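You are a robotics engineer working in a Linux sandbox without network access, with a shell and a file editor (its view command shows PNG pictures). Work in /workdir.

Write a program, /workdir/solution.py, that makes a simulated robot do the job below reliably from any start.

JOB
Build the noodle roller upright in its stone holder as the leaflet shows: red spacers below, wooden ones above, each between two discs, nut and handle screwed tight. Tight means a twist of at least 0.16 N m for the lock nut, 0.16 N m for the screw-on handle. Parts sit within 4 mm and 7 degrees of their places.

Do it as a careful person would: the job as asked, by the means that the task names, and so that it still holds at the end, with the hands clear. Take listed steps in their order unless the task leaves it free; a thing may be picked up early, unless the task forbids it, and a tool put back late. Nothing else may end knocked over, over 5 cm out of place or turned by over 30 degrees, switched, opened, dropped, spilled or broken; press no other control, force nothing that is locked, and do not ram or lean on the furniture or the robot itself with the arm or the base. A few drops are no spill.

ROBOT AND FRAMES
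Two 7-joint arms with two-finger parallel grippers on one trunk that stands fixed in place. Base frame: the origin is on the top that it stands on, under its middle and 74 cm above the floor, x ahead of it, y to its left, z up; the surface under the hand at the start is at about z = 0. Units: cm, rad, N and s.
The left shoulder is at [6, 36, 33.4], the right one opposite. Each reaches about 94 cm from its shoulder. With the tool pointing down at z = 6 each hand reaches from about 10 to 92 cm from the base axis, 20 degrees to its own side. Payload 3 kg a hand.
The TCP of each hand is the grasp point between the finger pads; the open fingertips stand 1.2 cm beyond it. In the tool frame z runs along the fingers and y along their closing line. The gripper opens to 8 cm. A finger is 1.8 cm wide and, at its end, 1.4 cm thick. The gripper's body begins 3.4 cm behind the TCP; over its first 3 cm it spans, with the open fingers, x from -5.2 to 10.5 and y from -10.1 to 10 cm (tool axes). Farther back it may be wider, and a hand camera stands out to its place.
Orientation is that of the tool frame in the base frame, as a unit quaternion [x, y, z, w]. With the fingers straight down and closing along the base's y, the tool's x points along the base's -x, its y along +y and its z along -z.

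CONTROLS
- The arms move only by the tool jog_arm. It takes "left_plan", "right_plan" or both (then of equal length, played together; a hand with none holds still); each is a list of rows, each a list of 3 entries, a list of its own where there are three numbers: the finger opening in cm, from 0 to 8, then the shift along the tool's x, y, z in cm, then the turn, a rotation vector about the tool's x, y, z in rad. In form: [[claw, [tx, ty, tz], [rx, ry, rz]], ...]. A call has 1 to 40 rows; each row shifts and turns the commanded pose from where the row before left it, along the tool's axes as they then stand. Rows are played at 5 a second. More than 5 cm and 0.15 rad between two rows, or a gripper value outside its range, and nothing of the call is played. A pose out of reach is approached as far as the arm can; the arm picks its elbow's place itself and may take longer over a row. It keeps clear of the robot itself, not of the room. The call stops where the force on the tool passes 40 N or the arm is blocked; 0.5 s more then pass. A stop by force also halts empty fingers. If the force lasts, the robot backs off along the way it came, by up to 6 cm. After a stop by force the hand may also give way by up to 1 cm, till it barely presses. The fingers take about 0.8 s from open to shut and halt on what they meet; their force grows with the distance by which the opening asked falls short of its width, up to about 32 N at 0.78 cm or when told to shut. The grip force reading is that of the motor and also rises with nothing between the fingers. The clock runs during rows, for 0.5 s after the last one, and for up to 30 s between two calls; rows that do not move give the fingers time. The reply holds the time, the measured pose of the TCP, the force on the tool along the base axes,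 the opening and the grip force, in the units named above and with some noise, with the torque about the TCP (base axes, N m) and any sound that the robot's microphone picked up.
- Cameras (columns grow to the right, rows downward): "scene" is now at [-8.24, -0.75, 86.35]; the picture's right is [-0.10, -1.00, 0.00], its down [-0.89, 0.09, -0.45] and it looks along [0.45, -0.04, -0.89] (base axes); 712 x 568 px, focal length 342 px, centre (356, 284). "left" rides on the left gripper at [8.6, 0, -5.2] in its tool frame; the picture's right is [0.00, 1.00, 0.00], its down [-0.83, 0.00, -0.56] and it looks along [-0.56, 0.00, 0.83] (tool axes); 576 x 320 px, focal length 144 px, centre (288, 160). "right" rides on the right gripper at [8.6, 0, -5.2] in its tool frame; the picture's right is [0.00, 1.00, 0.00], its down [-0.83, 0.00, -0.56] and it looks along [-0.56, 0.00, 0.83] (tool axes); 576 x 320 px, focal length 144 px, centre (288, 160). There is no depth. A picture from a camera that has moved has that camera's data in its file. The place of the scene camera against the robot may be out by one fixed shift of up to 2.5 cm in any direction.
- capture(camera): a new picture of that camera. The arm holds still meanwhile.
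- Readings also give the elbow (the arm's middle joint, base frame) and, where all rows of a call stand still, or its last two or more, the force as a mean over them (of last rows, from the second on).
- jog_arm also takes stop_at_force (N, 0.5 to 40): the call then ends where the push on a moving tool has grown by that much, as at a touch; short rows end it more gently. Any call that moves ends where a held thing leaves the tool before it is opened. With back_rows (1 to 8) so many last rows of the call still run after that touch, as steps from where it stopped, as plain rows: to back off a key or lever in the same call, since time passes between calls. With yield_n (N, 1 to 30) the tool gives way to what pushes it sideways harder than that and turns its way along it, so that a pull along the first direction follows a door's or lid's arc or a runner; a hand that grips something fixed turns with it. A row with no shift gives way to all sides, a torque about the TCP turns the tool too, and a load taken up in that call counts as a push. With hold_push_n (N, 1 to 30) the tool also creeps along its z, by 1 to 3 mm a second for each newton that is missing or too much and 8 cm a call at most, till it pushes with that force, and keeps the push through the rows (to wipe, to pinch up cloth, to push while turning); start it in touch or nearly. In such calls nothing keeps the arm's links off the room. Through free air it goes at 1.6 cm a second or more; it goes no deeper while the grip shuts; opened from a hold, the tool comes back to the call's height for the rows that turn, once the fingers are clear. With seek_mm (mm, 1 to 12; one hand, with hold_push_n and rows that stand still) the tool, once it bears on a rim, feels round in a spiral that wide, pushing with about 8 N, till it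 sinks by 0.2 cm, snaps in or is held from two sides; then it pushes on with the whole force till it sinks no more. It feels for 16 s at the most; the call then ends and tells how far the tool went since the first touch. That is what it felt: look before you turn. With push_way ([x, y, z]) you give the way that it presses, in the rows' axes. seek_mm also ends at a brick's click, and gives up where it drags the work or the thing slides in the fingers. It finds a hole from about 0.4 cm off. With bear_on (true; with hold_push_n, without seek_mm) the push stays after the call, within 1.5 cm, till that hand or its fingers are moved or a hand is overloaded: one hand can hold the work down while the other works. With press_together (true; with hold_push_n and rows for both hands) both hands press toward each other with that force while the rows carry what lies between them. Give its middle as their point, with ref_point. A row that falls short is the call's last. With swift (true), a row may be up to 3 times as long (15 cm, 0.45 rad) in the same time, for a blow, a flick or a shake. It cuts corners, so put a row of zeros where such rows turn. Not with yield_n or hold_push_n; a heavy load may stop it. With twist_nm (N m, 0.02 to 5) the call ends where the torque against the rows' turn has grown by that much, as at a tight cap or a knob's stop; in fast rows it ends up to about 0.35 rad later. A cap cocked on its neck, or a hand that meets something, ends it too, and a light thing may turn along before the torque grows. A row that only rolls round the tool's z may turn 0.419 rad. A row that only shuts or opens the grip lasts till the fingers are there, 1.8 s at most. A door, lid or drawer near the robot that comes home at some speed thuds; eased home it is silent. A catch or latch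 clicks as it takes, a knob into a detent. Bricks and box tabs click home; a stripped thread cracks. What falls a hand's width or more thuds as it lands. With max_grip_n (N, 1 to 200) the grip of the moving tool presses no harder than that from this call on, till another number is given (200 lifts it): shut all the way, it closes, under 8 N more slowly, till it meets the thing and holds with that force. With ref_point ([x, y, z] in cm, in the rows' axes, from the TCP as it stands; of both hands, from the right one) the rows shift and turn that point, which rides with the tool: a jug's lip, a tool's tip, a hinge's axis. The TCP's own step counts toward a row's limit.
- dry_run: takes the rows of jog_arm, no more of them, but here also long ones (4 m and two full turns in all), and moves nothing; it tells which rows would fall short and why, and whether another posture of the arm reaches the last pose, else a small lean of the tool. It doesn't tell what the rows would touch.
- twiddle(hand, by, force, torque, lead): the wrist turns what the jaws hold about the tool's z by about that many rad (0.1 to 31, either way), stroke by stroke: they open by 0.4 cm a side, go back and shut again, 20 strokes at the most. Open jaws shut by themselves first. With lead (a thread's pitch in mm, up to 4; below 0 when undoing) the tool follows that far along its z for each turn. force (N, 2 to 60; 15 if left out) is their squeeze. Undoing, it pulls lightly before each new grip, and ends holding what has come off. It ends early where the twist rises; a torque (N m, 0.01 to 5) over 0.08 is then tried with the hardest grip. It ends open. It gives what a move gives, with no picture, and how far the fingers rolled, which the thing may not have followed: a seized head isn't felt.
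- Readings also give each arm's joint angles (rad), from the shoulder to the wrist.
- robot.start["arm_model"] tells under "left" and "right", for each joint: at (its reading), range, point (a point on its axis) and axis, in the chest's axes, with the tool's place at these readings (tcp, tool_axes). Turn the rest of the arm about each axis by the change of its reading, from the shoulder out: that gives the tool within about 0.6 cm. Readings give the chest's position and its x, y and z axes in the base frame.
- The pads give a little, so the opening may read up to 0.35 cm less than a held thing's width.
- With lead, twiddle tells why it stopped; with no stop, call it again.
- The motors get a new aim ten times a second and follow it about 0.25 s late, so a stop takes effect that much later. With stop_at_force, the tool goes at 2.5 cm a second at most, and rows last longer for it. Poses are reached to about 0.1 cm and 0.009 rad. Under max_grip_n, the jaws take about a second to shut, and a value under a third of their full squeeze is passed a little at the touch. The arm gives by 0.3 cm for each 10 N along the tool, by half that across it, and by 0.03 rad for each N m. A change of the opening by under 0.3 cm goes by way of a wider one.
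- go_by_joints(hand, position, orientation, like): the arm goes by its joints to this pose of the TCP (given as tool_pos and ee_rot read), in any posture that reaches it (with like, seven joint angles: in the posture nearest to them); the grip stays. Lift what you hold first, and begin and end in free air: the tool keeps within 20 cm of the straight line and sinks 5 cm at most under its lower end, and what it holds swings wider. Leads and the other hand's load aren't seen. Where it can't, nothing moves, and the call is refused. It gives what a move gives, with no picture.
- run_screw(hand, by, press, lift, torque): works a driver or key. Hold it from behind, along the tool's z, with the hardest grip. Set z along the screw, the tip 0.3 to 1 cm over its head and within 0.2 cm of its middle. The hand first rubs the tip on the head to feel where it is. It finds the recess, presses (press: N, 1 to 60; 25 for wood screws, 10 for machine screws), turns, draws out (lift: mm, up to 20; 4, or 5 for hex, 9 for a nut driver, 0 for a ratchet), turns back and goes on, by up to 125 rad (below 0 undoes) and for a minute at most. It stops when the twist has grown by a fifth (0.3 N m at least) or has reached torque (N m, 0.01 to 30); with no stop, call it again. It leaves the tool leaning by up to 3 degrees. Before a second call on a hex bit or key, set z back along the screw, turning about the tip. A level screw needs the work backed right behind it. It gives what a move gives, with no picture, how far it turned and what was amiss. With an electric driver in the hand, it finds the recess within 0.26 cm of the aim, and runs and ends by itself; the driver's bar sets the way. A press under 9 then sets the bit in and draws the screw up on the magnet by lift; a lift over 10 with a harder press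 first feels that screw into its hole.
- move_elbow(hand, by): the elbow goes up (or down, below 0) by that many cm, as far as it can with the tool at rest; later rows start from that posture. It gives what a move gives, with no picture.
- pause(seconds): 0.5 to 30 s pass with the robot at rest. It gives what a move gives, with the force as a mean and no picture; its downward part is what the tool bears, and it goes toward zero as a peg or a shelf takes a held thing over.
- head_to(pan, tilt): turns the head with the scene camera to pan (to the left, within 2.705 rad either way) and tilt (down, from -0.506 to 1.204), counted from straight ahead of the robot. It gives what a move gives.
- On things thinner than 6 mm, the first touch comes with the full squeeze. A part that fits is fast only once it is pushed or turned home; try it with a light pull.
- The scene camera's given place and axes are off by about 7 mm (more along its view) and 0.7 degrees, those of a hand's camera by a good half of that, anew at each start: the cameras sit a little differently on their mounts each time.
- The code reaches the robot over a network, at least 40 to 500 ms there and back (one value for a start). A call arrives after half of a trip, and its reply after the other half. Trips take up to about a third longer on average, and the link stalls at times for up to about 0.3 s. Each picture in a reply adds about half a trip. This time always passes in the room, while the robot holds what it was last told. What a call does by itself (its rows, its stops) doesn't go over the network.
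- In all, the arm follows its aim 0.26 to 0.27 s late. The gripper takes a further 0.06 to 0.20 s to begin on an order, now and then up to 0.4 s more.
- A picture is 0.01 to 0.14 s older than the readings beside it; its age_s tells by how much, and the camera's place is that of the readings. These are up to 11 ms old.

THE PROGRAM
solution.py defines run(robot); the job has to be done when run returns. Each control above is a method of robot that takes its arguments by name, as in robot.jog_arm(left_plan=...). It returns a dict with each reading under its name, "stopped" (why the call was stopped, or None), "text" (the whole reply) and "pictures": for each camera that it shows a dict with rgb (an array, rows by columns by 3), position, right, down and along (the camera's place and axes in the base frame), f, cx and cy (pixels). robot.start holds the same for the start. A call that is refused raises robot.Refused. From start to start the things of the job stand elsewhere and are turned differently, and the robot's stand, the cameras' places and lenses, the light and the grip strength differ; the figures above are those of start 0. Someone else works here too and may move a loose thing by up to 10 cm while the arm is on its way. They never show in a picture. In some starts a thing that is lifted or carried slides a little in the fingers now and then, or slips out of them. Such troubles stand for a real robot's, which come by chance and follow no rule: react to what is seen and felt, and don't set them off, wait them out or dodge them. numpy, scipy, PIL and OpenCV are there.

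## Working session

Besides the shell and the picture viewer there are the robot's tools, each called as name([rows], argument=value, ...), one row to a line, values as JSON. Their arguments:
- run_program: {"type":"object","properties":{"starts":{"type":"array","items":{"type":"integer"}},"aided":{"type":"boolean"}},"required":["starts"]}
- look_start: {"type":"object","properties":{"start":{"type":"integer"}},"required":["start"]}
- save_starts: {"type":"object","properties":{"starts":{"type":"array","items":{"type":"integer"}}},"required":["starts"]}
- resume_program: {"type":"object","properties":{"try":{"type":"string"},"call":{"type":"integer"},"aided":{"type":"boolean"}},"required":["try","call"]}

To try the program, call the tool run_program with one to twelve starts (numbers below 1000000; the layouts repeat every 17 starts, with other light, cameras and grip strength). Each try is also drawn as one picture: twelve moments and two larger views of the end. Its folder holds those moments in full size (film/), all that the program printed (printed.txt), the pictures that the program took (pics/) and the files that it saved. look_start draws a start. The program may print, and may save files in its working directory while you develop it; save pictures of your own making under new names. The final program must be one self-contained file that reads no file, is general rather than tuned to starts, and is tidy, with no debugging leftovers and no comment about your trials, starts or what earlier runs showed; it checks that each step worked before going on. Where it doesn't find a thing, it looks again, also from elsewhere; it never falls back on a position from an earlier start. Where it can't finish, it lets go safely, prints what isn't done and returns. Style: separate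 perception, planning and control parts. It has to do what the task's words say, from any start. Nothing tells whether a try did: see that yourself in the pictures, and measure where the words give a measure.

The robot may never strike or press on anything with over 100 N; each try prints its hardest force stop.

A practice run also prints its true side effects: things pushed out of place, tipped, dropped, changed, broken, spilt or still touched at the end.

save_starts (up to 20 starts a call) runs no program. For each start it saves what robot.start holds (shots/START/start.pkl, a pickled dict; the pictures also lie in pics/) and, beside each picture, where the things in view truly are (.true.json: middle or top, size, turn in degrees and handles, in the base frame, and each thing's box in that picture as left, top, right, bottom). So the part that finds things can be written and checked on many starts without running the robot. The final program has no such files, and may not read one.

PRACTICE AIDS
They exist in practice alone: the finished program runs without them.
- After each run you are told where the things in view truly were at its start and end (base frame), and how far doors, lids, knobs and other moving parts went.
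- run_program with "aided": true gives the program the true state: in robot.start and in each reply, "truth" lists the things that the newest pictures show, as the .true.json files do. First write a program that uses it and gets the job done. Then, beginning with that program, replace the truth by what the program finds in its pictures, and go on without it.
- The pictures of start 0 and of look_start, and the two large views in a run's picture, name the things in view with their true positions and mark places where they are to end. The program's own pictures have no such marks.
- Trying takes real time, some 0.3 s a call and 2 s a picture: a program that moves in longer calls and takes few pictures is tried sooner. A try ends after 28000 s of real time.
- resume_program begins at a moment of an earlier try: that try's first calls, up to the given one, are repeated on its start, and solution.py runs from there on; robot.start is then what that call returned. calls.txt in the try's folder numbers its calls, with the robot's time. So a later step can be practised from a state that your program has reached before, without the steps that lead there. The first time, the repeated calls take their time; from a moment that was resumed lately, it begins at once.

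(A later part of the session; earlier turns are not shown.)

```bash
cd /workdir; cat src/e_job.py
```

```text
# ======================================================================================
# The job
# ======================================================================================

ATTEMPTS = 8
VIEWS = ((np.pi, 29.0), (-np.pi / 2, 20.0), (0.0, 24.0), (np.pi / 2, 19.0))    # yaw and distance
TRIALS = ((0, 0), (0, 0), (0.22, 0), (-0.22, 0), (0, 0.22), (0, -0.22), (0.45, 0), (-0.45, 0),
          (0.3, 0.3), (-0.3, 0.3), (0.3, -0.3), (-0.3, -0.3))                  # offsets over a hole
CRAMPED = 3.5               # a grasp that costs more than this leaves the hand little room
SHORT_SLIDE = 3.5           # a part may slide this far to its seat by itself
ON_CRESTS = 4.99            # the least opening with the pads on the crests of a disc's rim
PAD_REACH = 1.1             # a part that has slid farther across the pads is taken anew
WRIST_START, STROKE = 0.8, np.pi
SNUG, TIGHT, ENOUGH = 0.1, 0.28, 0.2                                           # twists in N m


class Job:
    def __init__(self, robot):
        self.rig, self.layout = Rig(robot), Layout()
        self.left, self.right = self.rig.arms
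        self.taken_at = None        # the pose in which the last part was taken
        self.steadying = False      # whether the right hand holds the spindle
        self.tours = 0              # how often the hands have looked around

    def steps(self):
        """What is to be done, in order."""
        return ([("finding the parts", self.first_look), ("standing the spindle in the holder", self.stand_spindle)]
                + [(f"part {number} of the stack ({kind.name})", lambda kind=kind: self.stack(kind))
                   for number, kind in enumerate(STACK, 1)]
                + [(f"screwing the {kind.name} tight", lambda kind=kind: self.screw_on(kind)) for kind in (NUT, HANDLE)]
                + [("the last check", self.finish)])

    def attempt(self, name, step):
        """Does a step; after a setback it looks at everything again and starts over."""
        for attempt in range(ATTEMPTS):
            try:
                if attempt:
                    self.look_around()
                step()
                return True
            except (Setback, self.rig.robot.Refused) as setback:
                print(f"Setback in {name}: {setback}")
        return False

    @property
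    def room(self):
        return room_of(self.layout)

    # ---- Looking

    def rest(self, arm):
        arm.reach(rest_moves(arm.side), self.room, "its rest")

    def first_look(self):
        if self.layout.holder is None:
            for arm in self.rig.arms:
                arm.shift(max(38 - arm.pose.p[2], 0) * UP)
            self.look_around()
        if self.layout.missing():
            raise Setback("not seen: " + ", ".join(kind.name for kind in self.layout.missing()))
        self.layout.pegs = [Thing(PEG, np.r_[thing.centre[:2], PEG.length / 2])
                            for thing in self.layout.parts(DISC)]

    def look_around(self):
        """Clears the hands, looks from both rests and then from several sides, other ones each time.
        The views also trim the cameras' mounts."""
        layout, swing = self.layout, (0.0, 0.6, -0.6)[self.tours % 3]
        self.tours += 1
        self.clear_hands()
        for arm in self.rig.arms:
            self.rest(arm)
        overview, pictures = self.rig.look("scene", np.zeros(6)), []
        if not layout.survey(overview, [arm.look() for arm in self.rig.arms]):
            raise Setback("the leaflet or the holder is not to be seen")
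        for arm, sign in zip(self.rig.arms, (1, -1)):
            own = [thing.centre for thing in layout.loose if sign * (thing.centre[1] - layout.holder.centre[1]) > 0]
            spot = np.mean(own + [layout.holder.centre + 14 * sign * EY] * 3, 0)
            for yaw, distance in VIEWS:
                if arm.travel(view_moves(spot, yaw + swing, distance, self.room), self.room):
                    pictures.append(arm.look())
            self.rest(arm)
            pictures.append(arm.look())
        if layout.tip is None:
            layout.survey(overview, pictures)
            marks = [thing for thing in layout.loose if thing.upright and thing.kind in (DISC, RED, WOOD)]
            calibrate(marks + [layout.holder], pictures, [layout.leaflet])
        layout.survey(overview, pictures)

    # ---- Taking and putting back

    def approach(self, kind, moves, arms):
        """Brings the first of the arms that gets there over one of the grasps; returns it and the move."""
        for arm in arms if moves else ():
            if self.layout.disturbed(arm.look()):
                raise Setback("a part is no longer where it was")
            arm.grip(opening_for(kind), 1)
            move = arm.travel(moves, self.room)
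            if move:
                return arm, move
            self.rest(arm)
        return None

    def fetch(self, kind, arms):
        """Lifts a loose part of this kind with one of the arms, and returns that arm. A part that lies
        where the hand has little room, or where only another arm gets to it, is first moved aside."""
        layout = self.layout
        for last in (False, False, False, True):
            moves = grasp_moves(layout, layout.parts(kind))
            helpers = [arm for arm in self.rig.arms if arm not in arms and not self.steadying]
            if found := self.approach(kind, [move for move in moves if move.cost < CRAMPED], arms):
                return self.lift(*found)
            if not last and (found := self.approach(kind, clearing_moves(layout, kind), arms + helpers)):
                self.move_aside(*found)
            elif found := self.approach(kind, moves, arms):
                return self.lift(*found)
            elif found := self.approach(kind, moves, helpers):
                self.move_aside(*found)
            else:
                break
        raise Setback(f"no {kind.name} is within reach")

    def take(self, arm, move):
        """Looks at the part once more, goes down round it and closes the fingers; returns it in tool axes."""
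        layout, name, planned = self.layout, move.thing.kind.name, move.way[0]
        if arm.pose.p[2] > planned.p[2] + HOVER + 1 and arm.feel((planned.p[2] + HOVER - arm.aim.p[2]) * UP):
            raise Setback(f"something is in the way above the {name}")
        picture = arm.look()
        thing = find_near(move.thing, [picture], layout.wedges(), layout.others(move.thing))
        if thing is None or np.linalg.norm(thing.centre - move.thing.centre) > 1.5 or layout.disturbed(picture):
            raise Setback(f"the {name} or a part beside it is no longer where it was")
        swing = turn_vector(turn_onto(move.thing.axis, thing.axis))
        goal = planned.moved(thing.centre - move.thing.centre).turned(swing, thing.centre)
        if arm.line(Pose(np.r_[goal.p[:2], arm.aim.p[2]], goal.R)) or arm.feel(goal.p - arm.aim.p, 6.0):
            if arm.pose.p[2] - FINGERTIP > thing.centre[2] - (0.0 if thing.upright else 0.4):
                raise Setback(f"the fingers did not get round the {name}")
            goal = Pose(np.r_[goal.p[:2], arm.pose.p[2]], goal.R)        # they stand on the table or the board
        self.close_at(arm, goal)
        layout.loose.remove(move.thing)
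        if on_peg(thing) and arm.width < ON_CRESTS:
            self.grip_crests(arm, thing, goal)
        return thing.carried(self.taken_at.inverse())

    def close_at(self, arm, pose):
        arm.settle(np.zeros(3), pose.p, 0.12)
        self.taken_at = arm.pose
        arm.grip(0.0)

    def grip_crests(self, arm, disc, pose):
        """Where there is room, grips a disc anew by the crests of its rim: held between them it tends to twist."""
        poses = [pose.turned(side * CREST_ANGLE / 2 * UP, disc.centre) for side in (1, -1)]
        gaps = self.room.hand_gap(poses, hand_balls(opening_for(DISC)))
        for k in np.argsort(-gaps):
            if gaps[k] > 0.3 and arm.planner(self.room).admits(poses[k], arm.joints):
                arm.grip(opening_for(DISC))
                arm.line(poses[k], stop_at_force=6.0)
                return self.close_at(arm, poses[k])

    def lift(self, arm, move):
        part = self.take(arm, move)
        arm.check_width(part.kind)
        arm.held = squared(part, not move.thing.upright)
        arm.shift(HOVER * UP, 1.8)
        return arm

    def move_aside(self, arm, move):
        """Draws the spindle over the table, or carries another part to a free spot, and looks again."""
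        arm.held = self.take(arm, move)
        if arm.held.kind is SPINDLE:
            arm.feel(move.goal.p - move.way[0].p + 0.2 * UP, 8.0)
            self.let_go(arm, arm.aim.moved(-0.2 * UP))
        else:
            arm.shift(HOVER * UP, 1.8)
            self.put_down(arm)
        self.look_around()

    def put_down(self, arm):
        """Sets the spindle back where it lay, any other part on a free spot."""
        kind = arm.held.kind
        if kind is SPINDLE:
            self.layout.tip = None
            moves = [Move(self.taken_at.moved(rise * UP), [self.taken_at], 0.1 * rise) for rise in (HOVER, 2 * HOVER)]
        else:
            moves = setting_moves(self.layout, arm.held, self.taken_at)
        self.let_go(arm, arm.reach(moves, self.room, f"put the {kind.name} down").goal)

    def let_go(self, arm, pose):
        """Lowers the held part to where it rests in this pose, and leaves it there. A disc feels for its peg."""
        part = arm.held.carried(pose)
        arm.feel(pose.p - 0.4 * UP - arm.aim.p, 4.0)
        for offset in TRIALS[1:6] if part.kind is DISC else ():
            if arm.pose.p[2] > pose.p[2] + 0.2:
                arm.shift(0.3 * UP)
                arm.settle(np.zeros(3), pose.p + (*offset, 0.8))
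                arm.feel(-1.2 * UP, 4.0)
        arm.shift(0.05 * UP)
        self.layout.loose.append(part)
        arm.release(opening_for(part.kind))
        arm.shift(HOVER * UP)

    def back_off(self, arm):
        """Draws a hand that is near something away from it."""
        if self.room.hand_gap([arm.pose], arm.hand())[0] < 3 or arm.pose.p[2] < 6:
            level_tool = abs(arm.pose.R[2, 2]) < 0.7 and not arm.held
            arm.feel(WAY_OUT * (-unit(arm.pose.R[:, 2] * (1, 1, 0)) if level_tool else UP), 15.0)

    def open_up(self, arm):
        """Opens a hand that carries nothing, and draws it away."""
        self.steadying = self.steadying and arm is not self.right
        if not arm.held:
            arm.grip(max(arm.claw, 4.8), 3)
        self.back_off(arm)

    def clear_hands(self):
        """Leaves both hands open, empty and away from things."""
        for arm in self.rig.arms:
            self.open_up(arm)
        for arm in self.rig.arms:
            if arm.held:
                self.rest(arm.other)
                self.put_down(arm)

    # ---- The spindle

    def stand_spindle(self):
        if self.layout.tip is None:
            self.insert_spindle(self.fetch(SPINDLE, self.rig.arms))
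        self.sight_tip(self.left)

    def insert_spindle(self, arm):
        layout = self.layout
        mouth = layout.holder.centre + HOLDER.length / 2 * UP
        moves = upright_moves(arm.held, mouth, 4.0, HOLDER.length - BORE_FLOOR)
        arm.reach(clear_moves(moves, self.room, hand_balls(arm.width), 0.5), self.room, "the holder")
        self.sight_spindle(arm)
        mouth = layout.holder.centre + HOLDER.length / 2 * UP
        layout.tip = np.r_[mouth[:2], TIP_HEIGHT]     # should it slip now, it may end up standing
        held = arm.held.carried(arm.pose)
        arm.line(arm.aim.turned(turn_vector(turn_onto(held.axis, UP)), held.foot))
        for offset in TRIALS[1:]:
            arm.settle(arm.held.foot, mouth + 1.6 * np.r_[offset, 0] + 0.8 * UP)
            arm.feel((BORE_FLOOR - mouth[2] - 1.6) * UP, 6.0)
            if arm.held.carried(arm.pose).foot[2] < BORE_FLOOR + 1.0:
                break
            arm.shift(1.0 * UP)
        else:
            raise Setback("the spindle does not go into the holder")
        layout.tip = np.r_[arm.held.carried(arm.pose).centre[:2], TIP_HEIGHT]
        arm.release(4.0)
        self.back_off(arm)
        self.rest(arm)

    def sight_spindle(self, arm):
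        """Has the other hand's camera look at the holder and at the grip that hangs over it."""
        layout, watcher, pictures = self.layout, arm.other, []
        sign = 1 if watcher is self.right else -1
        for bearing in (sign * 0.75, sign * 1.85):
            if watcher.travel(view_moves(layout.holder.centre + 6 * UP, bearing, 27.0, self.room, 0.4), self.room):
                pictures.append(watcher.look())
        self.rest(watcher)
        held = arm.held.carried(arm.pose)
        grip = locate(held.piece(GRIP, GRIP_AT), pictures, np.diag([1.2, 1.2, 0.5]))
        holder = locate(layout.holder, pictures, level(0.4))
        if grip is None or holder is None:
            raise Setback("the holder or the spindle's grip is not where it should be")
        pinch = held.centre + ((arm.pose.p - held.centre) @ held.axis) * held.axis
        axis = unit(pinch - grip.centre)
        layout.holder = holder
        arm.held = Thing(SPINDLE, grip.centre - GRIP_AT * axis, axis).carried(arm.pose.inverse())

    def sight_tip(self, arm):
        """Finds the standing spindle's tip from above, from two sides."""
        layout, pictures = self.layout, []
        for yaw in (-np.pi / 2, np.pi):
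            if arm.travel(view_moves(layout.tip, yaw, 13.5, self.room), self.room):
                pictures.append(arm.look())
        self.rest(arm)
        tip = find_tip(layout, pictures, 0.8)
        if tip is None:
            layout.tip = None
            raise Setback("the spindle does not stand in the holder")
        layout.tip = tip

    # ---- Discs and spacers

    def sight_load(self, arm, missed):
        """Looks past the held part at the tip, and at how the part sits in the fingers. The picture
        cannot tell a slide across the fingers from one along them: for all but a disc that takes a touch."""
        layout, kind = self.layout, arm.held.kind
        arm.settle(arm.held.foot, layout.tip + LOOK_HEIGHT * UP + arm.aim.R @ looking_shift(arm.held), 0.5)
        picture, pose = arm.look(), arm.pose
        tip = find_tip(layout, [picture], 0.25)
        if tip is None:
            raise Setback("the spindle's tip is not where it was")
        layout.tip = tip if np.linalg.norm(tip - layout.tip) > 0.2 else (tip + layout.tip) / 2
        if kind is DISC or missed and kind is not HANDLE:
            seen = find_held(arm.held, pose, picture)
            if seen and (missed or np.linalg.norm(seen.centre - arm.held.centre) > 0.5):
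                arm.held = seen
            if abs(seen.centre[0]) > PAD_REACH if seen else missed:
                raise Setback(f"the {kind.name} has slid in the fingers")
        arm.check_width(kind)

    def slide_on(self, arm, depth, enough, lower=False):
        """Brings the held part down over the tip by `depth` at most; returns by how much, once that is `enough`.
        A part that comes down on the tip tells by that how deep it hangs in the fingers."""
        layout, kind = self.layout, arm.held.kind
        moves = threading_moves(arm.held, layout.tip, depth)
        move = arm.reach(lowering_moves(layout, arm.held, moves) if lower else moves, self.room, "the spindle's tip")
        sideways = move.entry.R[:, 1]
        for number, offset in enumerate(TRIALS):
            heights = [0.9, -depth]
            if number < 2:
                self.sight_load(arm, missed=number > 0)
                heights.insert(0, LOOK_HEIGHT)
            over = layout.tip + offset[0] * np.cross(UP, sideways) + offset[1] * sideways
            for height, next_height in zip(heights, heights[1:]):
                arm.settle(arm.held.foot, over + height * UP, 0.3 if height == LOOK_HEIGHT else 0.06)
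                if arm.feel((next_height - height) * UP, 4.0):
                    break
            sunk = layout.tip[2] - arm.held.carried(arm.pose).foot[2]
            if sunk > enough:
                return sunk
            if sunk < -0.15:
                arm.held = arm.held.at(arm.held.centre + sunk * arm.held.axis)
            arm.shift(0.9 * UP)
        raise Setback(f"the {kind.name} does not go over the tip")

    def lower(self, arm):
        """Takes a part down the spindle to its seat. The tip would meet a hand that points down, so the
        hand first swings round the part, which the spindle keeps level between lightly closed fingers."""
        pivot = arm.pose.to_base(pinch_of(arm.held))
        held, arm.held = arm.held.carried(arm.pose), None
        arm.grip(0.0, 2, LIGHT_GRIP)
        for _ in range(3):
            if not arm.follow(swing_poses(arm.aim, pivot, 10), rate=0.08, stop_at_force=15.0):
                break
        goal = arm.aim.moved((self.layout.stack_top() + LET_GO - held.foot[2]) * UP)
        for _ in range(4):
            if not arm.line(goal, 0.5, stop_at_force=12.0) or arm.pose.apart(goal) < 1.5:
                break
            if arm.width < 2 * held.kind.radius - 0.6:      # it has left the pads and finds its seat by itself
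                break
            arm.shift(0.4 * UP)

    def lies_on_stack(self, kind):
        """Looks from either side whether a part of this kind is the stack's top."""
        layout = self.layout
        for arm, yaw in zip(self.rig.arms, (-np.pi / 2, np.pi / 2)):
            moves = view_moves(np.r_[layout.tip[:2], layout.stack_top()], yaw, 20.0, self.room, 0.3)
            seen = arm.travel(moves, self.room) and layout.shows_on_top(arm.look(), kind)
            self.rest(arm)
            if seen:
                return True
        return False

    def stack(self, kind):
        """Adds a part to the stack, unless one that is gone from the table has already fallen onto it."""
        layout = self.layout
        if layout.missing()[kind] and self.lies_on_stack(kind):
            return layout.mounted.append(kind)
        sides = [thing.centre[1] - layout.holder.centre[1] for thing in layout.parts(kind)]
        arms = self.rig.arms[::1 if sides and np.median(sides) > -6 else -1]
        arm = self.fetch(kind, arms)
        if kind is DISC and not on_peg(arm.held.carried(self.taken_at)):
            self.put_down(arm)          # on a peg the fingers get a deeper hold of it
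            self.rest(arm)
            arm = self.fetch(kind, arms)
        depth = 1.5 + kind.length / 2
        deep = TIP_HEIGHT - depth - layout.stack_top() > SHORT_SLIDE
        self.slide_on(arm, depth, 1.1, deep)
        if deep:
            self.lower(arm)
        arm.release(opening_for(kind))
        self.back_off(arm)
        if not layout.shows_on_top(arm.look(), kind):
            raise Setback(f"the {kind.name} does not show on top of the stack")
        self.rest(arm)
        layout.mounted.append(kind)

    # ---- Nut and handle

    def steady(self):
        """The right hand takes the spindle's grip so that it cannot turn along."""
        arm = self.right
        arm.grip(5.0, 1)
        move = arm.reach(steadying_moves(self.layout), self.room, "the spindle's grip")
        way = unit(move.goal.p - move.entry.p)
        if arm.feel(move.goal.p - 2 * way - arm.aim.p):
            raise Setback("the hand met something beside the holder")
        arm.settle(np.zeros(3), move.goal.p - 2 * way)
        if arm.feel(2 * way, 4.0):
            raise Setback("the hand met something beside the spindle's grip")
        arm.settle(np.zeros(3), move.goal.p, 0.1)
        arm.grip(0.0)
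        arm.check_width(GRIP)
        self.steadying = True

    def turn_over(self):
        """The right hand takes the left hand's part by its other end and puts it down."""
        giver, taker = self.rig.arms
        giver.shift(WAY_OUT * UP)
        self.open_up(taker)
        self.rest(taker)
        giver.reach(offering_moves(giver.held), self.room, "the other hand")
        part = giver.held.carried(giver.pose)
        taker.reach(accepting_moves(part, giver.pose), self.room, "the other hand")
        middle = (FINGERTIP + 0.18 - part.kind.length / 2) * UP
        for short in (2.5, 0.0):
            goal = part.centre - short * part.axis
            if taker.feel(goal - taker.pose.to_base(middle)):
                raise Setback("the hands do not get to each other")
            taker.settle(middle, goal, 0.1)
        taker.grip(0.0)
        taker.check_width(part.kind)
        taker.held = Thing(part.kind, middle, -UP)
        giver.release(opening_for(part.kind))
        giver.shift(1.5 * HOVER * part.axis)
        self.rest(giver)
        self.put_down(taker)
        self.rest(taker)

    def put_on_thread(self, kind):
        """Sets a part on the start of the thread. The nut's thread takes from one end only, and
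        its ends look alike: a nut that slips past the thread is turned over."""
        arm, depth = self.left, TIP_HEIGHT - (SEATS[kind] + TRAVEL - kind.length / 2)
        for _ in range(3):
            self.fetch(kind, [arm])
            if not self.steadying:
                self.rest(arm)
                self.steady()
            if self.slide_on(arm, depth + 0.75, 0.6 * depth) < depth + 0.45 or kind is not NUT:
                arm.release(opening_for(kind))
                return self.back_off(arm)
            self.turn_over()
        raise Setback(f"the {kind.name} does not take the thread")

    def feel_height(self, arm, kind):
        """Touches the top of the part on the thread from above; returns how far it is over its seat."""
        arm.grip(1.9 if kind is NUT else 0.5)
        touching = np.r_[self.layout.tip[:2], SEATS[kind] + kind.length / 2 + FINGERTIP]
        arm.settle(np.zeros(3), touching + (TRAVEL + 1.2) * UP, 0.12)
        arm.feel(-(TRAVEL + 2.0) * UP, 4.0)
        height = arm.pose.p[2] - touching[2]
        arm.shift(0.5 * UP)
        return height

    def screw_on(self, kind):
        layout, arm = self.layout, self.left
        if kind not in layout.mounted and not layout.missing()[kind]:
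            self.put_on_thread(kind)
        layout.mounted += [kind] * (kind not in layout.mounted)
        if not self.steadying:
            self.steady()
        poses = [Pose(np.r_[layout.tip[:2], SEATS[kind] + kind.length / 2], pointing_down(yaw)) for yaw in YAWS]
        arm.reach([Move(pose.moved(HOVER * UP), [pose]) for pose in poses], self.room, f"the {kind.name}", WRIST_START)
        height = self.feel_height(arm, kind)
        if height < -0.5:
            layout.mounted.remove(kind)
            raise Setback(f"the {kind.name} does not sit on the thread")
        self.screw_down(arm, Thing(kind, np.r_[layout.tip[:2], SEATS[kind] + min(height, TRAVEL + 0.1)]))
        if self.feel_height(arm, kind) > 0.4:
            raise Setback(f"the {kind.name} is tight above its seat")
        arm.shift(HOVER * UP)
        self.rest(arm)

    def screw_down(self, arm, part):
        """Turns the part on the thread, stroke by stroke, until it is home and tight."""
        kind, lead = part.kind, PITCH * STROKE / (2 * np.pi)
        above = 2.0 if kind is HANDLE else 0.85
        arm.grip(opening_for(kind))
        if arm.feel(part.centre + above * UP - arm.aim.p):
            raise Setback(f"the fingers met something beside the {kind.name}")
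        for _ in range(int((part.centre[2] - SEATS[kind]) / lead) + 8):
            arm.settle(above * UP, part.centre, 0.12)
            arm.grip(0.0)
            arm.check_width(kind)
            start, advance = arm.aim, np.clip(part.centre[2] - SEATS[kind], 0.0, lead)
            snug = arm.roll(STROKE, advance, twist_nm=SNUG)
            part.centre = part.centre - advance * UP
            tight = snug and self.tighten(arm)
            arm.grip(4.0, 2)
            if tight:
                arm.shift((kind.length / 2 + FINGERTIP + TRAVEL + 1.2 - above) * UP)
                return
            turned = turn_vector(start.R.T @ arm.aim.R @ turn(-STROKE / 2 * UP))[2] + STROKE / 2
            arm.roll(-turned, rate=0.4)
        raise Setback(f"the {kind.name} does not come tight")

    def tighten(self, arm):
        """Turns on in small steps until the twist is well over what is asked; tells whether it got there.
        Weak fingers slip before that, and then the highest twist that they kept up for a while counts."""
        twists = []
        for _ in range(12):
            arm.roll(0.05, rate=0.025, still=5)
            twists.append(arm.read("wrist_torque")[2])
            if len(twists) > 1 and np.mean(twists[-2:]) > TIGHT:
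                return True
        return np.convolve(twists, np.ones(3) / 3, "valid").max() > ENOUGH

    def finish(self):
        """Lets go and looks whether the roller stands upright by itself."""
        layout, arm = self.layout, self.left
        self.clear_hands()
        self.rest(self.right)
        handle = Thing(HANDLE, np.r_[layout.tip[:2], SEATS[HANDLE]])
        arm.reach(view_moves(handle.centre, -np.pi / 2, 20.0, self.room, 0.3), self.room, "a view of the roller")
        handle = locate(handle, [arm.look()], level(0.5))
        self.rest(arm)
        if handle is None or np.linalg.norm((handle.centre - layout.holder.centre)[:2]) > 1.5:
            raise Setback("the handle is not to be seen over the holder")


def run(robot):
    job = Job(robot)
    steps = job.steps()
    for number, (name, step) in enumerate(steps):
        if not job.attempt(name, step):
            job.attempt("letting go", job.clear_hands)
            print("Not done: " + "; ".join(name for name, _ in steps[number:]))
            return
    print("The roller stands in its holder, with the nut and the handle tight.")
```

```bash
cd /workdir; sed -n 1,290p src/c_plan.py
```

```text
# ======================================================================================
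# Planning
# ======================================================================================

# Balls that enclose the links, as (link, x, y, z, radius) from the shoulder with all joints at 0.
LINK_BALLS = np.array(
    [(0, -3, 0, -27, 10.0), (0, 0, 0, -20, 7.0), (1, 0, 0, -12, 6.3), (1, 0, 0, -5, 6.3)]
    + [(1, 0, y, 0, 6.3) for y in (-6.5, 0, 6.5)]
    + [(2, 0, 0, z, 6.3) for z in (8, 15)] + [(3, 1, 0, 22, 6.3)]
    + [(3, 8.25, y, 31.6, 6.3) for y in (-5, 0, 5)]
    + [(4, 3, 0, 38, 6.3), (4, 0, 0, 43, 6.2), (5, 0, 0, 49, 6.0)]
    + [(5, 0, s * y, z, r) for y, z, r in ((3, 55, 5), (7, 62, 4), (7, 70, 5.3)) for s in (-1, 1)]
    + [(6, 0, 0, 70, 5.4), (6, -8.8, 0, 66, 5.0), (6, -8.8, 0, 71, 5.0)]
    + [(7, -8.8, 0, 76, 4.9), (7, -8.8, 6, 77, 3.2)], float)
# Balls that enclose the gripper's body, its box and its camera, as (x, y, z, radius) in tool axes.
BODY_BALLS = np.array(
    [(0, y, -5.4, 2.25) for y in np.linspace(-8.2, 8.2, 9)]
    + [(0, y, -8.8, 2.9) for y in np.linspace(-7.6, 7.6, 5)]
    + [(-3.5, 0, -6.0, 2.7), (-3.5, 0, -7.5, 2.7), (9.6, 0, -6.6, 2.8), (5.5, 0, -8.4, 1.8)], float)
# The same for one finger, with y counted from its pad.
FINGER_BALLS = np.array([(-0.35, 0.7, 0.5, 0.72), (0.35, 0.7, 0.5, 0.72), (-0.35, 0.75, -0.4, 0.75),
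                         (0.35, 0.75, -0.4, 0.75), (0, 1.45, -1.4, 1.1), (0, 1.8, -2.6, 1.2)])
# The room's fixed walls as wedges: the window ahead and the tall panel behind the left shoulder.
WALLS = [(np.array([-EX]), np.array([-73.0])), (np.array([EX, -EY]), np.array([-9.0, -53.0]))]
FOOT_BERTH = 2.8            # the robot stops a hand this far from an arm's foot
FINGERTIP = 1.2             # beyond the TCP
NO_LOAD = np.zeros((0, 4))


def hand_balls(opening, load=NO_LOAD):
    """Balls of the gripper at this opening and of what it holds, in tool axes."""
    finger = FINGER_BALLS + (0, opening / 2, 0, 0)
    return np.vstack([BODY_BALLS, finger, finger * (1, -1, 1, 1), load])


class Kinematics:
    """One arm as a chain of turning joints; every method works on many postures at once."""

    def __init__(self, start, side):
        model = start["arm_model"][side]
        chest, axes = np.array(start["chest position"]), np.array(start["chest axes"]).T
        self.low, self.high = np.array(model["range"]).T
        self._set_chain(np.array(model["point"]) @ axes.T + chest, unit(np.array(model["axis"]) @ axes.T),
                        axes @ model["tcp"] + chest, axes @ np.array(model["tool_axes"]).T)
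        tcp, tool_axes, points, joint_axes, _ = self.forward(-np.array([model["at"]]))
        self._set_chain(points[0], joint_axes[0], tcp[0], tool_axes[0])
        self.shoulder = self.points[0]

    def _set_chain(self, points, axes, tcp, tool_axes):
        self.points, self.axes, self.tcp = points, axes, tcp
        self.tool_axes = Rotation.from_matrix(tool_axes).as_matrix()
        self.cross = np.array([np.cross(np.eye(3), axis) for axis in axes])

    def forward(self, q):
        """TCP, tool axes, joint points, joint axes and each link's motion."""
        R, t = np.tile(np.eye(3), (len(q), 1, 1)), np.zeros((len(q), 3))
        points, axes, links = [], [], [(R, t)]
        for angle, point, axis, K in zip(q.T[:, :, None, None], self.points, self.axes, self.cross):
            points.append(R @ point + t)
            axes.append(R @ axis)
            R = R @ (np.eye(3) + np.sin(angle) * K + (1 - np.cos(angle)) * (K @ K))
            t = points[-1] - R @ point
            links.append((R, t))
        return R @ self.tcp + t, R @ self.tool_axes, np.stack(points, 1), np.stack(axes, 1), links

    def pose(self, q):
        p, R = self.forward(np.array([q]))[:2]
        return Pose(p[0], R[0])

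    def solve(self, p, R, q, steps=36):
        """Postures near the seeds `q` that reach the poses, eased away from the joints' ends."""
        q = np.array(q, float)
        for step in range(steps):
            tcp, tool_axes, points, axes, _ = self.forward(q)
            error = np.hstack([(p - tcp) / 30, turn_vector(R @ tool_axes.transpose(0, 2, 1))])
            Jt = np.concatenate([np.cross(axes, tcp[:, None] - points) / 30, axes], 2)
            J = Jt.transpose(0, 2, 1)
            ease = np.maximum(self.low + 0.45 - q, 0) - np.maximum(q - self.high + 0.45, 0)
            ease = ease[..., None] * (0.6 if step < steps - 6 else 0.0)
            move = (ease + Jt @ np.linalg.solve(J @ Jt + 4e-4 * np.eye(6), error[..., None] - J @ ease))[..., 0]
            move *= np.minimum(1, 0.5 / np.abs(move).max(1, keepdims=True).clip(1e-9))
            q = np.clip(q + move, self.low + 0.02, self.high - 0.02)
        return q, np.linalg.norm(error, axis=1) < 1.5e-3

    def slack(self, q):
        return np.minimum(q - self.low, self.high - q).min(-1)

    def balls(self, q, hand):
        """Centres (postures, balls, 3) and radii of the links' balls followed by the hand's."""
        tcp, tool_axes, _, _, links = self.forward(q)
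        centres = [links[int(link)][0] @ (self.shoulder + (x, y, z)) + links[int(link)][1]
                   for link, x, y, z, _ in LINK_BALLS]
        of_hand = hand[:, :3] @ tool_axes.transpose(0, 2, 1) + tcp[:, None]
        return np.concatenate([np.stack(centres, 1), of_hand], 1), np.r_[LINK_BALLS[:, 4], hand[:, 3]]


def ball_gap(centres, radii, other_centres, other_radii):
    """Smallest gap between two sets of balls, for each posture."""
    squared = ((centres ** 2).sum(-1)[..., None] + (other_centres ** 2).sum(-1)[..., None, :]
               - 2 * centres @ np.swapaxes(other_centres, -1, -2))
    return (np.sqrt(squared.clip(0)) - radii[:, None] - other_radii).min((-1, -2))


@dataclass
class Room:
    """What a hand must keep off: rods (end, end, radius), drums (centre, radius, top) and wedges."""
    rods: list = field(default_factory=list)
    drums: list = field(default_factory=list)
    wedges: list = field(default_factory=list)

    def distance(self, points):
        """Distance to the nearest thing, the table left out."""
        gap = rod_distance(points, self.rods)
        for measures in self.drums:
            gap = np.minimum(gap, drum_distance(points, *measures))
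        for normals, offsets in self.wedges + WALLS:
            gap = np.minimum(gap, (points @ normals.T - offsets).max(-1))
        return gap

    def hand_gap(self, poses, hand):
        """Clearance of the hand alone in each pose; only the fingertips may come near the table."""
        centres = np.array([pose.to_base(hand[:, :3]) for pose in poses])
        above = (centres[..., 2] - hand[:, 3])[:, :len(BODY_BALLS)]
        gap = np.minimum(self.distance(centres), trunk_distance(centres, FOOT_BERTH)) - hand[:, 3]
        return np.minimum(gap.min(1), above.min(1))


def room_of(layout, skip=None, roller=True):
    """The room as the layout has it, if wished without the roller in its holder or for fingers that take
    the part `skip`. While nothing is known, all below the leaflet's ridge is kept off."""
    if layout.holder is None:
        return Room(wedges=[(np.array([UP, -EX]), np.array([LEAFLET_HEIGHT + 1, -35.0]))])
    room = Room(drums=[(layout.holder.centre, HOLDER.radius, HOLDER.length)] * roller, wedges=[layout.leaflet])
    for thing in layout.others(skip) + layout.pegs:
        if thing.upright:
            top = thing.ring(thing.kind.length / 2, thing.kind.radius)[:, 2].max()
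            room.drums.append((thing.centre, thing.kind.radius, top))
        else:
            room.rods += thing.rods()
    if skip and (skip.kind is not DISC or skip.centre[2] < BOARD_HEIGHT + 0.15):
        room.wedges.append(board_wedge(layout.pegs))
    if roller and layout.tip is not None:
        room.drums += [(layout.tip, DISC.radius, min(layout.stack_top(), SEATS[NUT])),
                       (layout.tip, NUT.radius, max(layout.stack_top(), TIP_HEIGHT))]
    return room


@dataclass
class Move:
    """A pose to travel to, the poses that are then reached by jogging, and what speaks against them."""
    entry: Pose
    way: list = field(default_factory=list)
    cost: float = 0.0
    thing: Thing = None       # for a grasp, what it takes

    @property
    def goal(self):
        return self.way[-1] if self.way else self.entry


class Planner:
    """Postures and joint paths of one arm that keep clear of the room and of the robot itself."""
    LINK_MARGIN, BATCH = 1.0, 300

    def __init__(self, kinematics, room, hand, other_arm, random):
        self.kin, self.room, self.hand, self.other_arm, self.random = kinematics, room, hand, other_arm, random

    def gaps(self, q, links_only=False):
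        """Clearance of each posture from the room and from the robot."""
        centres, radii = self.kin.balls(q, self.hand)
        link = np.r_[LINK_BALLS[:, 0], np.full(len(self.hand), 8)]
        moving = link >= 2
        padded = (radii + self.LINK_MARGIN * (link < 8))[moving]
        from_room = np.minimum(self.room.distance(centres[:, moving]), centres[:, moving, 2]) - padded
        from_post = (post_distance(centres[:, moving]) - radii[moving]).min(1) + 1.0
        pairs = ((link >= 6, link <= 2, -1.0), (link == 5, link <= 1, -0.5), (link == 8, link == 5, 4.0))
        from_robot = np.min([ball_gap(centres[:, a], radii[a], centres[:, b], radii[b]) + more for a, b, more in pairs]
                            + [ball_gap(centres[:, moving], radii[moving], *self.other_arm), from_post], 0)
        return from_room[:, (link[moving] < 8) | (not links_only)].min(1), from_robot

    def admits(self, pose, now):
        """Whether the links have room to reach a pose from a posture close to it."""
        q, reached = self.kin.solve(pose.p[None], pose.R[None], now[None], 12)
        links, from_robot = self.gaps(q, links_only=True)
        return (reached & (links > -0.5) & (from_robot > 1.5) & (self.kin.slack(q) > 0.06))[0]

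    def postures(self, poses, near, tries=24):
        """Postures that reach the poses with the elbow up, and for each the number of its pose."""
        seeds = self.random.uniform(self.kin.low, self.kin.high, (len(poses), tries, 7))
        p = np.repeat([pose.p for pose in poses], tries, 0)
        R = np.repeat([pose.R for pose in poses], tries, 0)
        bearing = np.arctan2(*(p - self.kin.shoulder).T[1::-1]).reshape(-1, tries) * self.kin.axes[0, 2]
        seeds[..., 0] = bearing + self.random.normal(0, 0.6, bearing.shape)
        seeds[..., 1:4] = self.random.normal((0.3, 0, 2.3), (0.4, 0.6, 0.4), bearing.shape + (3,))
        seeds[:, 0] = near
        q, reached = self.kin.solve(p, R, seeds.reshape(-1, 7))
        reached &= self.kin.forward(q)[2][:, 3, 2] > self.kin.shoulder[2] - 2
        return q[reached], np.repeat(np.arange(len(poses)), tries)[reached]

    def ranked(self, moves, now, wrist=None):
        """(move, posture at its entry), the best of each batch first; `wrist` is a wished angle of the last joint."""
        moves = sorted(moves, key=lambda move: move.cost + self.random.uniform(0, 1.5))
        for first in range(0, min(len(moves), 4 * self.BATCH), self.BATCH):
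            yield from self._ranked(moves[first:first + self.BATCH], now, wrist)[:8]

    def _ranked(self, moves, now, wrist):
        q, k = self.postures([move.entry for move in moves], now, int(np.clip(1500 / len(moves), 8, 40)))
        if not len(q):
            return []
        from_room, from_robot = self.gaps(q)
        ends, reached, links, slack = q, np.ones(len(q), bool), from_room, self.kin.slack(q)
        for stage in range(len(moves[0].way)):
            goals, before = [moves[i].way[stage] for i in k], ends
            p, R = np.array([goal.p for goal in goals]), np.array([goal.R for goal in goals])
            ends, there = self.kin.solve(p, R, before, 12)
            reached &= there & (np.abs(ends - before).max(1) < 0.8)
            links, from_robot = np.minimum((links, from_robot), self.gaps(ends, links_only=True))
            slack = np.minimum(slack, self.kin.slack(ends))
        elbow_in = (1 - self.kin.forward(q)[2][:, 3, 1] / self.kin.shoulder[1]).clip(0)
        merit = (np.minimum(from_room, links + 2).clip(None, 4) / 4 + from_robot.clip(None, 7) / 4
                 + 4 * slack.clip(None, 0.4) - 0.12 * np.linalg.norm(q - now, axis=1) - 1.5 * elbow_in
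                 - [moves[i].cost for i in k])
        if wrist is not None:
            merit -= np.abs(q[:, 6] - wrist)
        usable = reached & (from_room > 0.8) & (links > -0.5) & (from_robot > 1.5) & (slack > 0.06)
        order = [i for i in np.argsort(-merit) if usable[i]]
        fresh = [i for n, i in enumerate(order[:80])
                 if not any(k[j] == k[i] and np.abs(q[j] - q[i]).max() < 0.6 for j in order[:n])]
        return [(moves[k[i]], q[i]) for i in fresh]

    def _line(self, a, b):
        return np.linspace(a, b, int(np.abs(b - a).max() / 0.045) + 2)

    def _spare(self, q, ends, berth):
        """Clearance beyond what a path needs: `berth` in the open, less near its two ends."""
        from_room, from_robot = self.gaps(q)
        away = np.linalg.norm(self.kin.forward(q)[0][:, None] - ends[0], axis=-1)
        need = np.minimum(berth, (ends[1] - 0.3 + 0.3 * (away - 3).clip(0)).min(1))
        return np.minimum(from_room - need, from_robot - min(2.5, ends[2].min() - 0.4))

    def _free(self, a, b, ends, berth):
        line = self._line(a, b)
        return all(self._spare(part, ends, berth).min() >= 0 for part in (line[2::5], line) if len(part))

    def _vias(self, a, b, ends, berth, count=110):
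        """Clear postures scattered round the way from a to b, the shortest detours first."""
        share = self.random.choice([0.0, 0.25, 0.5, 0.75, 1.0], count)[:, None]
        seeds = a + share * (b - a) + self.random.normal(0, 0.12, (count, 7))
        p, R = self.kin.forward(seeds)[:2]
        lifted, _ = self.kin.solve(p + self.random.normal((0, 0, 10), (6, 6, 8), (count, 3)), R, seeds, 8)
        scattered = np.clip(seeds + self.random.normal(0, 0.4, (count, 7)), self.kin.low + 0.1, self.kin.high - 0.1)
        vias = np.vstack([lifted, scattered])
        vias = vias[(self._spare(vias, ends, berth) > 0.5) & (self.kin.slack(vias) > 0.08)]
        by_joints = np.linalg.norm(vias[:, None] - (a, b), axis=-1).sum(1)
        by_hand = np.linalg.norm(self.kin.forward(vias)[0][:, None] - ends[0], axis=-1).sum(1)
        return vias[np.argsort(by_joints + 0.05 * by_hand)]

    def path(self, a, b, berth):
        """Postures after `a`, ending with `b`, joined by clear straight lines; None if none is found."""
        ends = (self.kin.forward(np.array([a, b]))[0], *self.gaps(np.array([a, b])))
        if self._free(a, b, ends, berth):
            return self._hops(a, b)
        from_a, to_b = [], []
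        for via in self._vias(a, b, ends, berth)[:70]:
            first, second = self._free(a, via, ends, berth), self._free(via, b, ends, berth)
            if first and second:
                return self._hops(a, via) + self._hops(via, b)
            pairs = [(via, other) for other in to_b[:4] if first] + [(other, via) for other in from_a[:4] if second]
            for one, two in pairs:
                if self._free(one, two, ends, berth):
                    return self._hops(a, one) + self._hops(one, two) + self._hops(two, b)
            from_a += [via] * first
            to_b += [via] * second
        return None

    def _hops(self, a, b):
        """Cuts a joint line into pieces whose TCP stays as near to straight as go_by_joints asks."""
        tcp = self.kin.forward(self._line(a, b))[0]
        chord = tcp[-1] - tcp[0]
        along = np.clip((tcp - tcp[0]) @ chord / max(chord @ chord, 1e-6), 0, 1)
        bow = np.linalg.norm(tcp - tcp[0] - along[:, None] * chord, axis=1).max()
        if bow < 15 and tcp[:, 2].min() > min(tcp[0, 2], tcp[-1, 2]) - 3.5:
            return [b]
        return self._hops(a, (a + b) / 2) + self._hops((a + b) / 2, b)


YAWS = np.arange(24) * np.pi / 12
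LEANS = np.arange(-4, 5) * 0.16
HOVER = 7.0
LOOK_HEIGHT = 3.0                         # of a held part's foot over the tip
```

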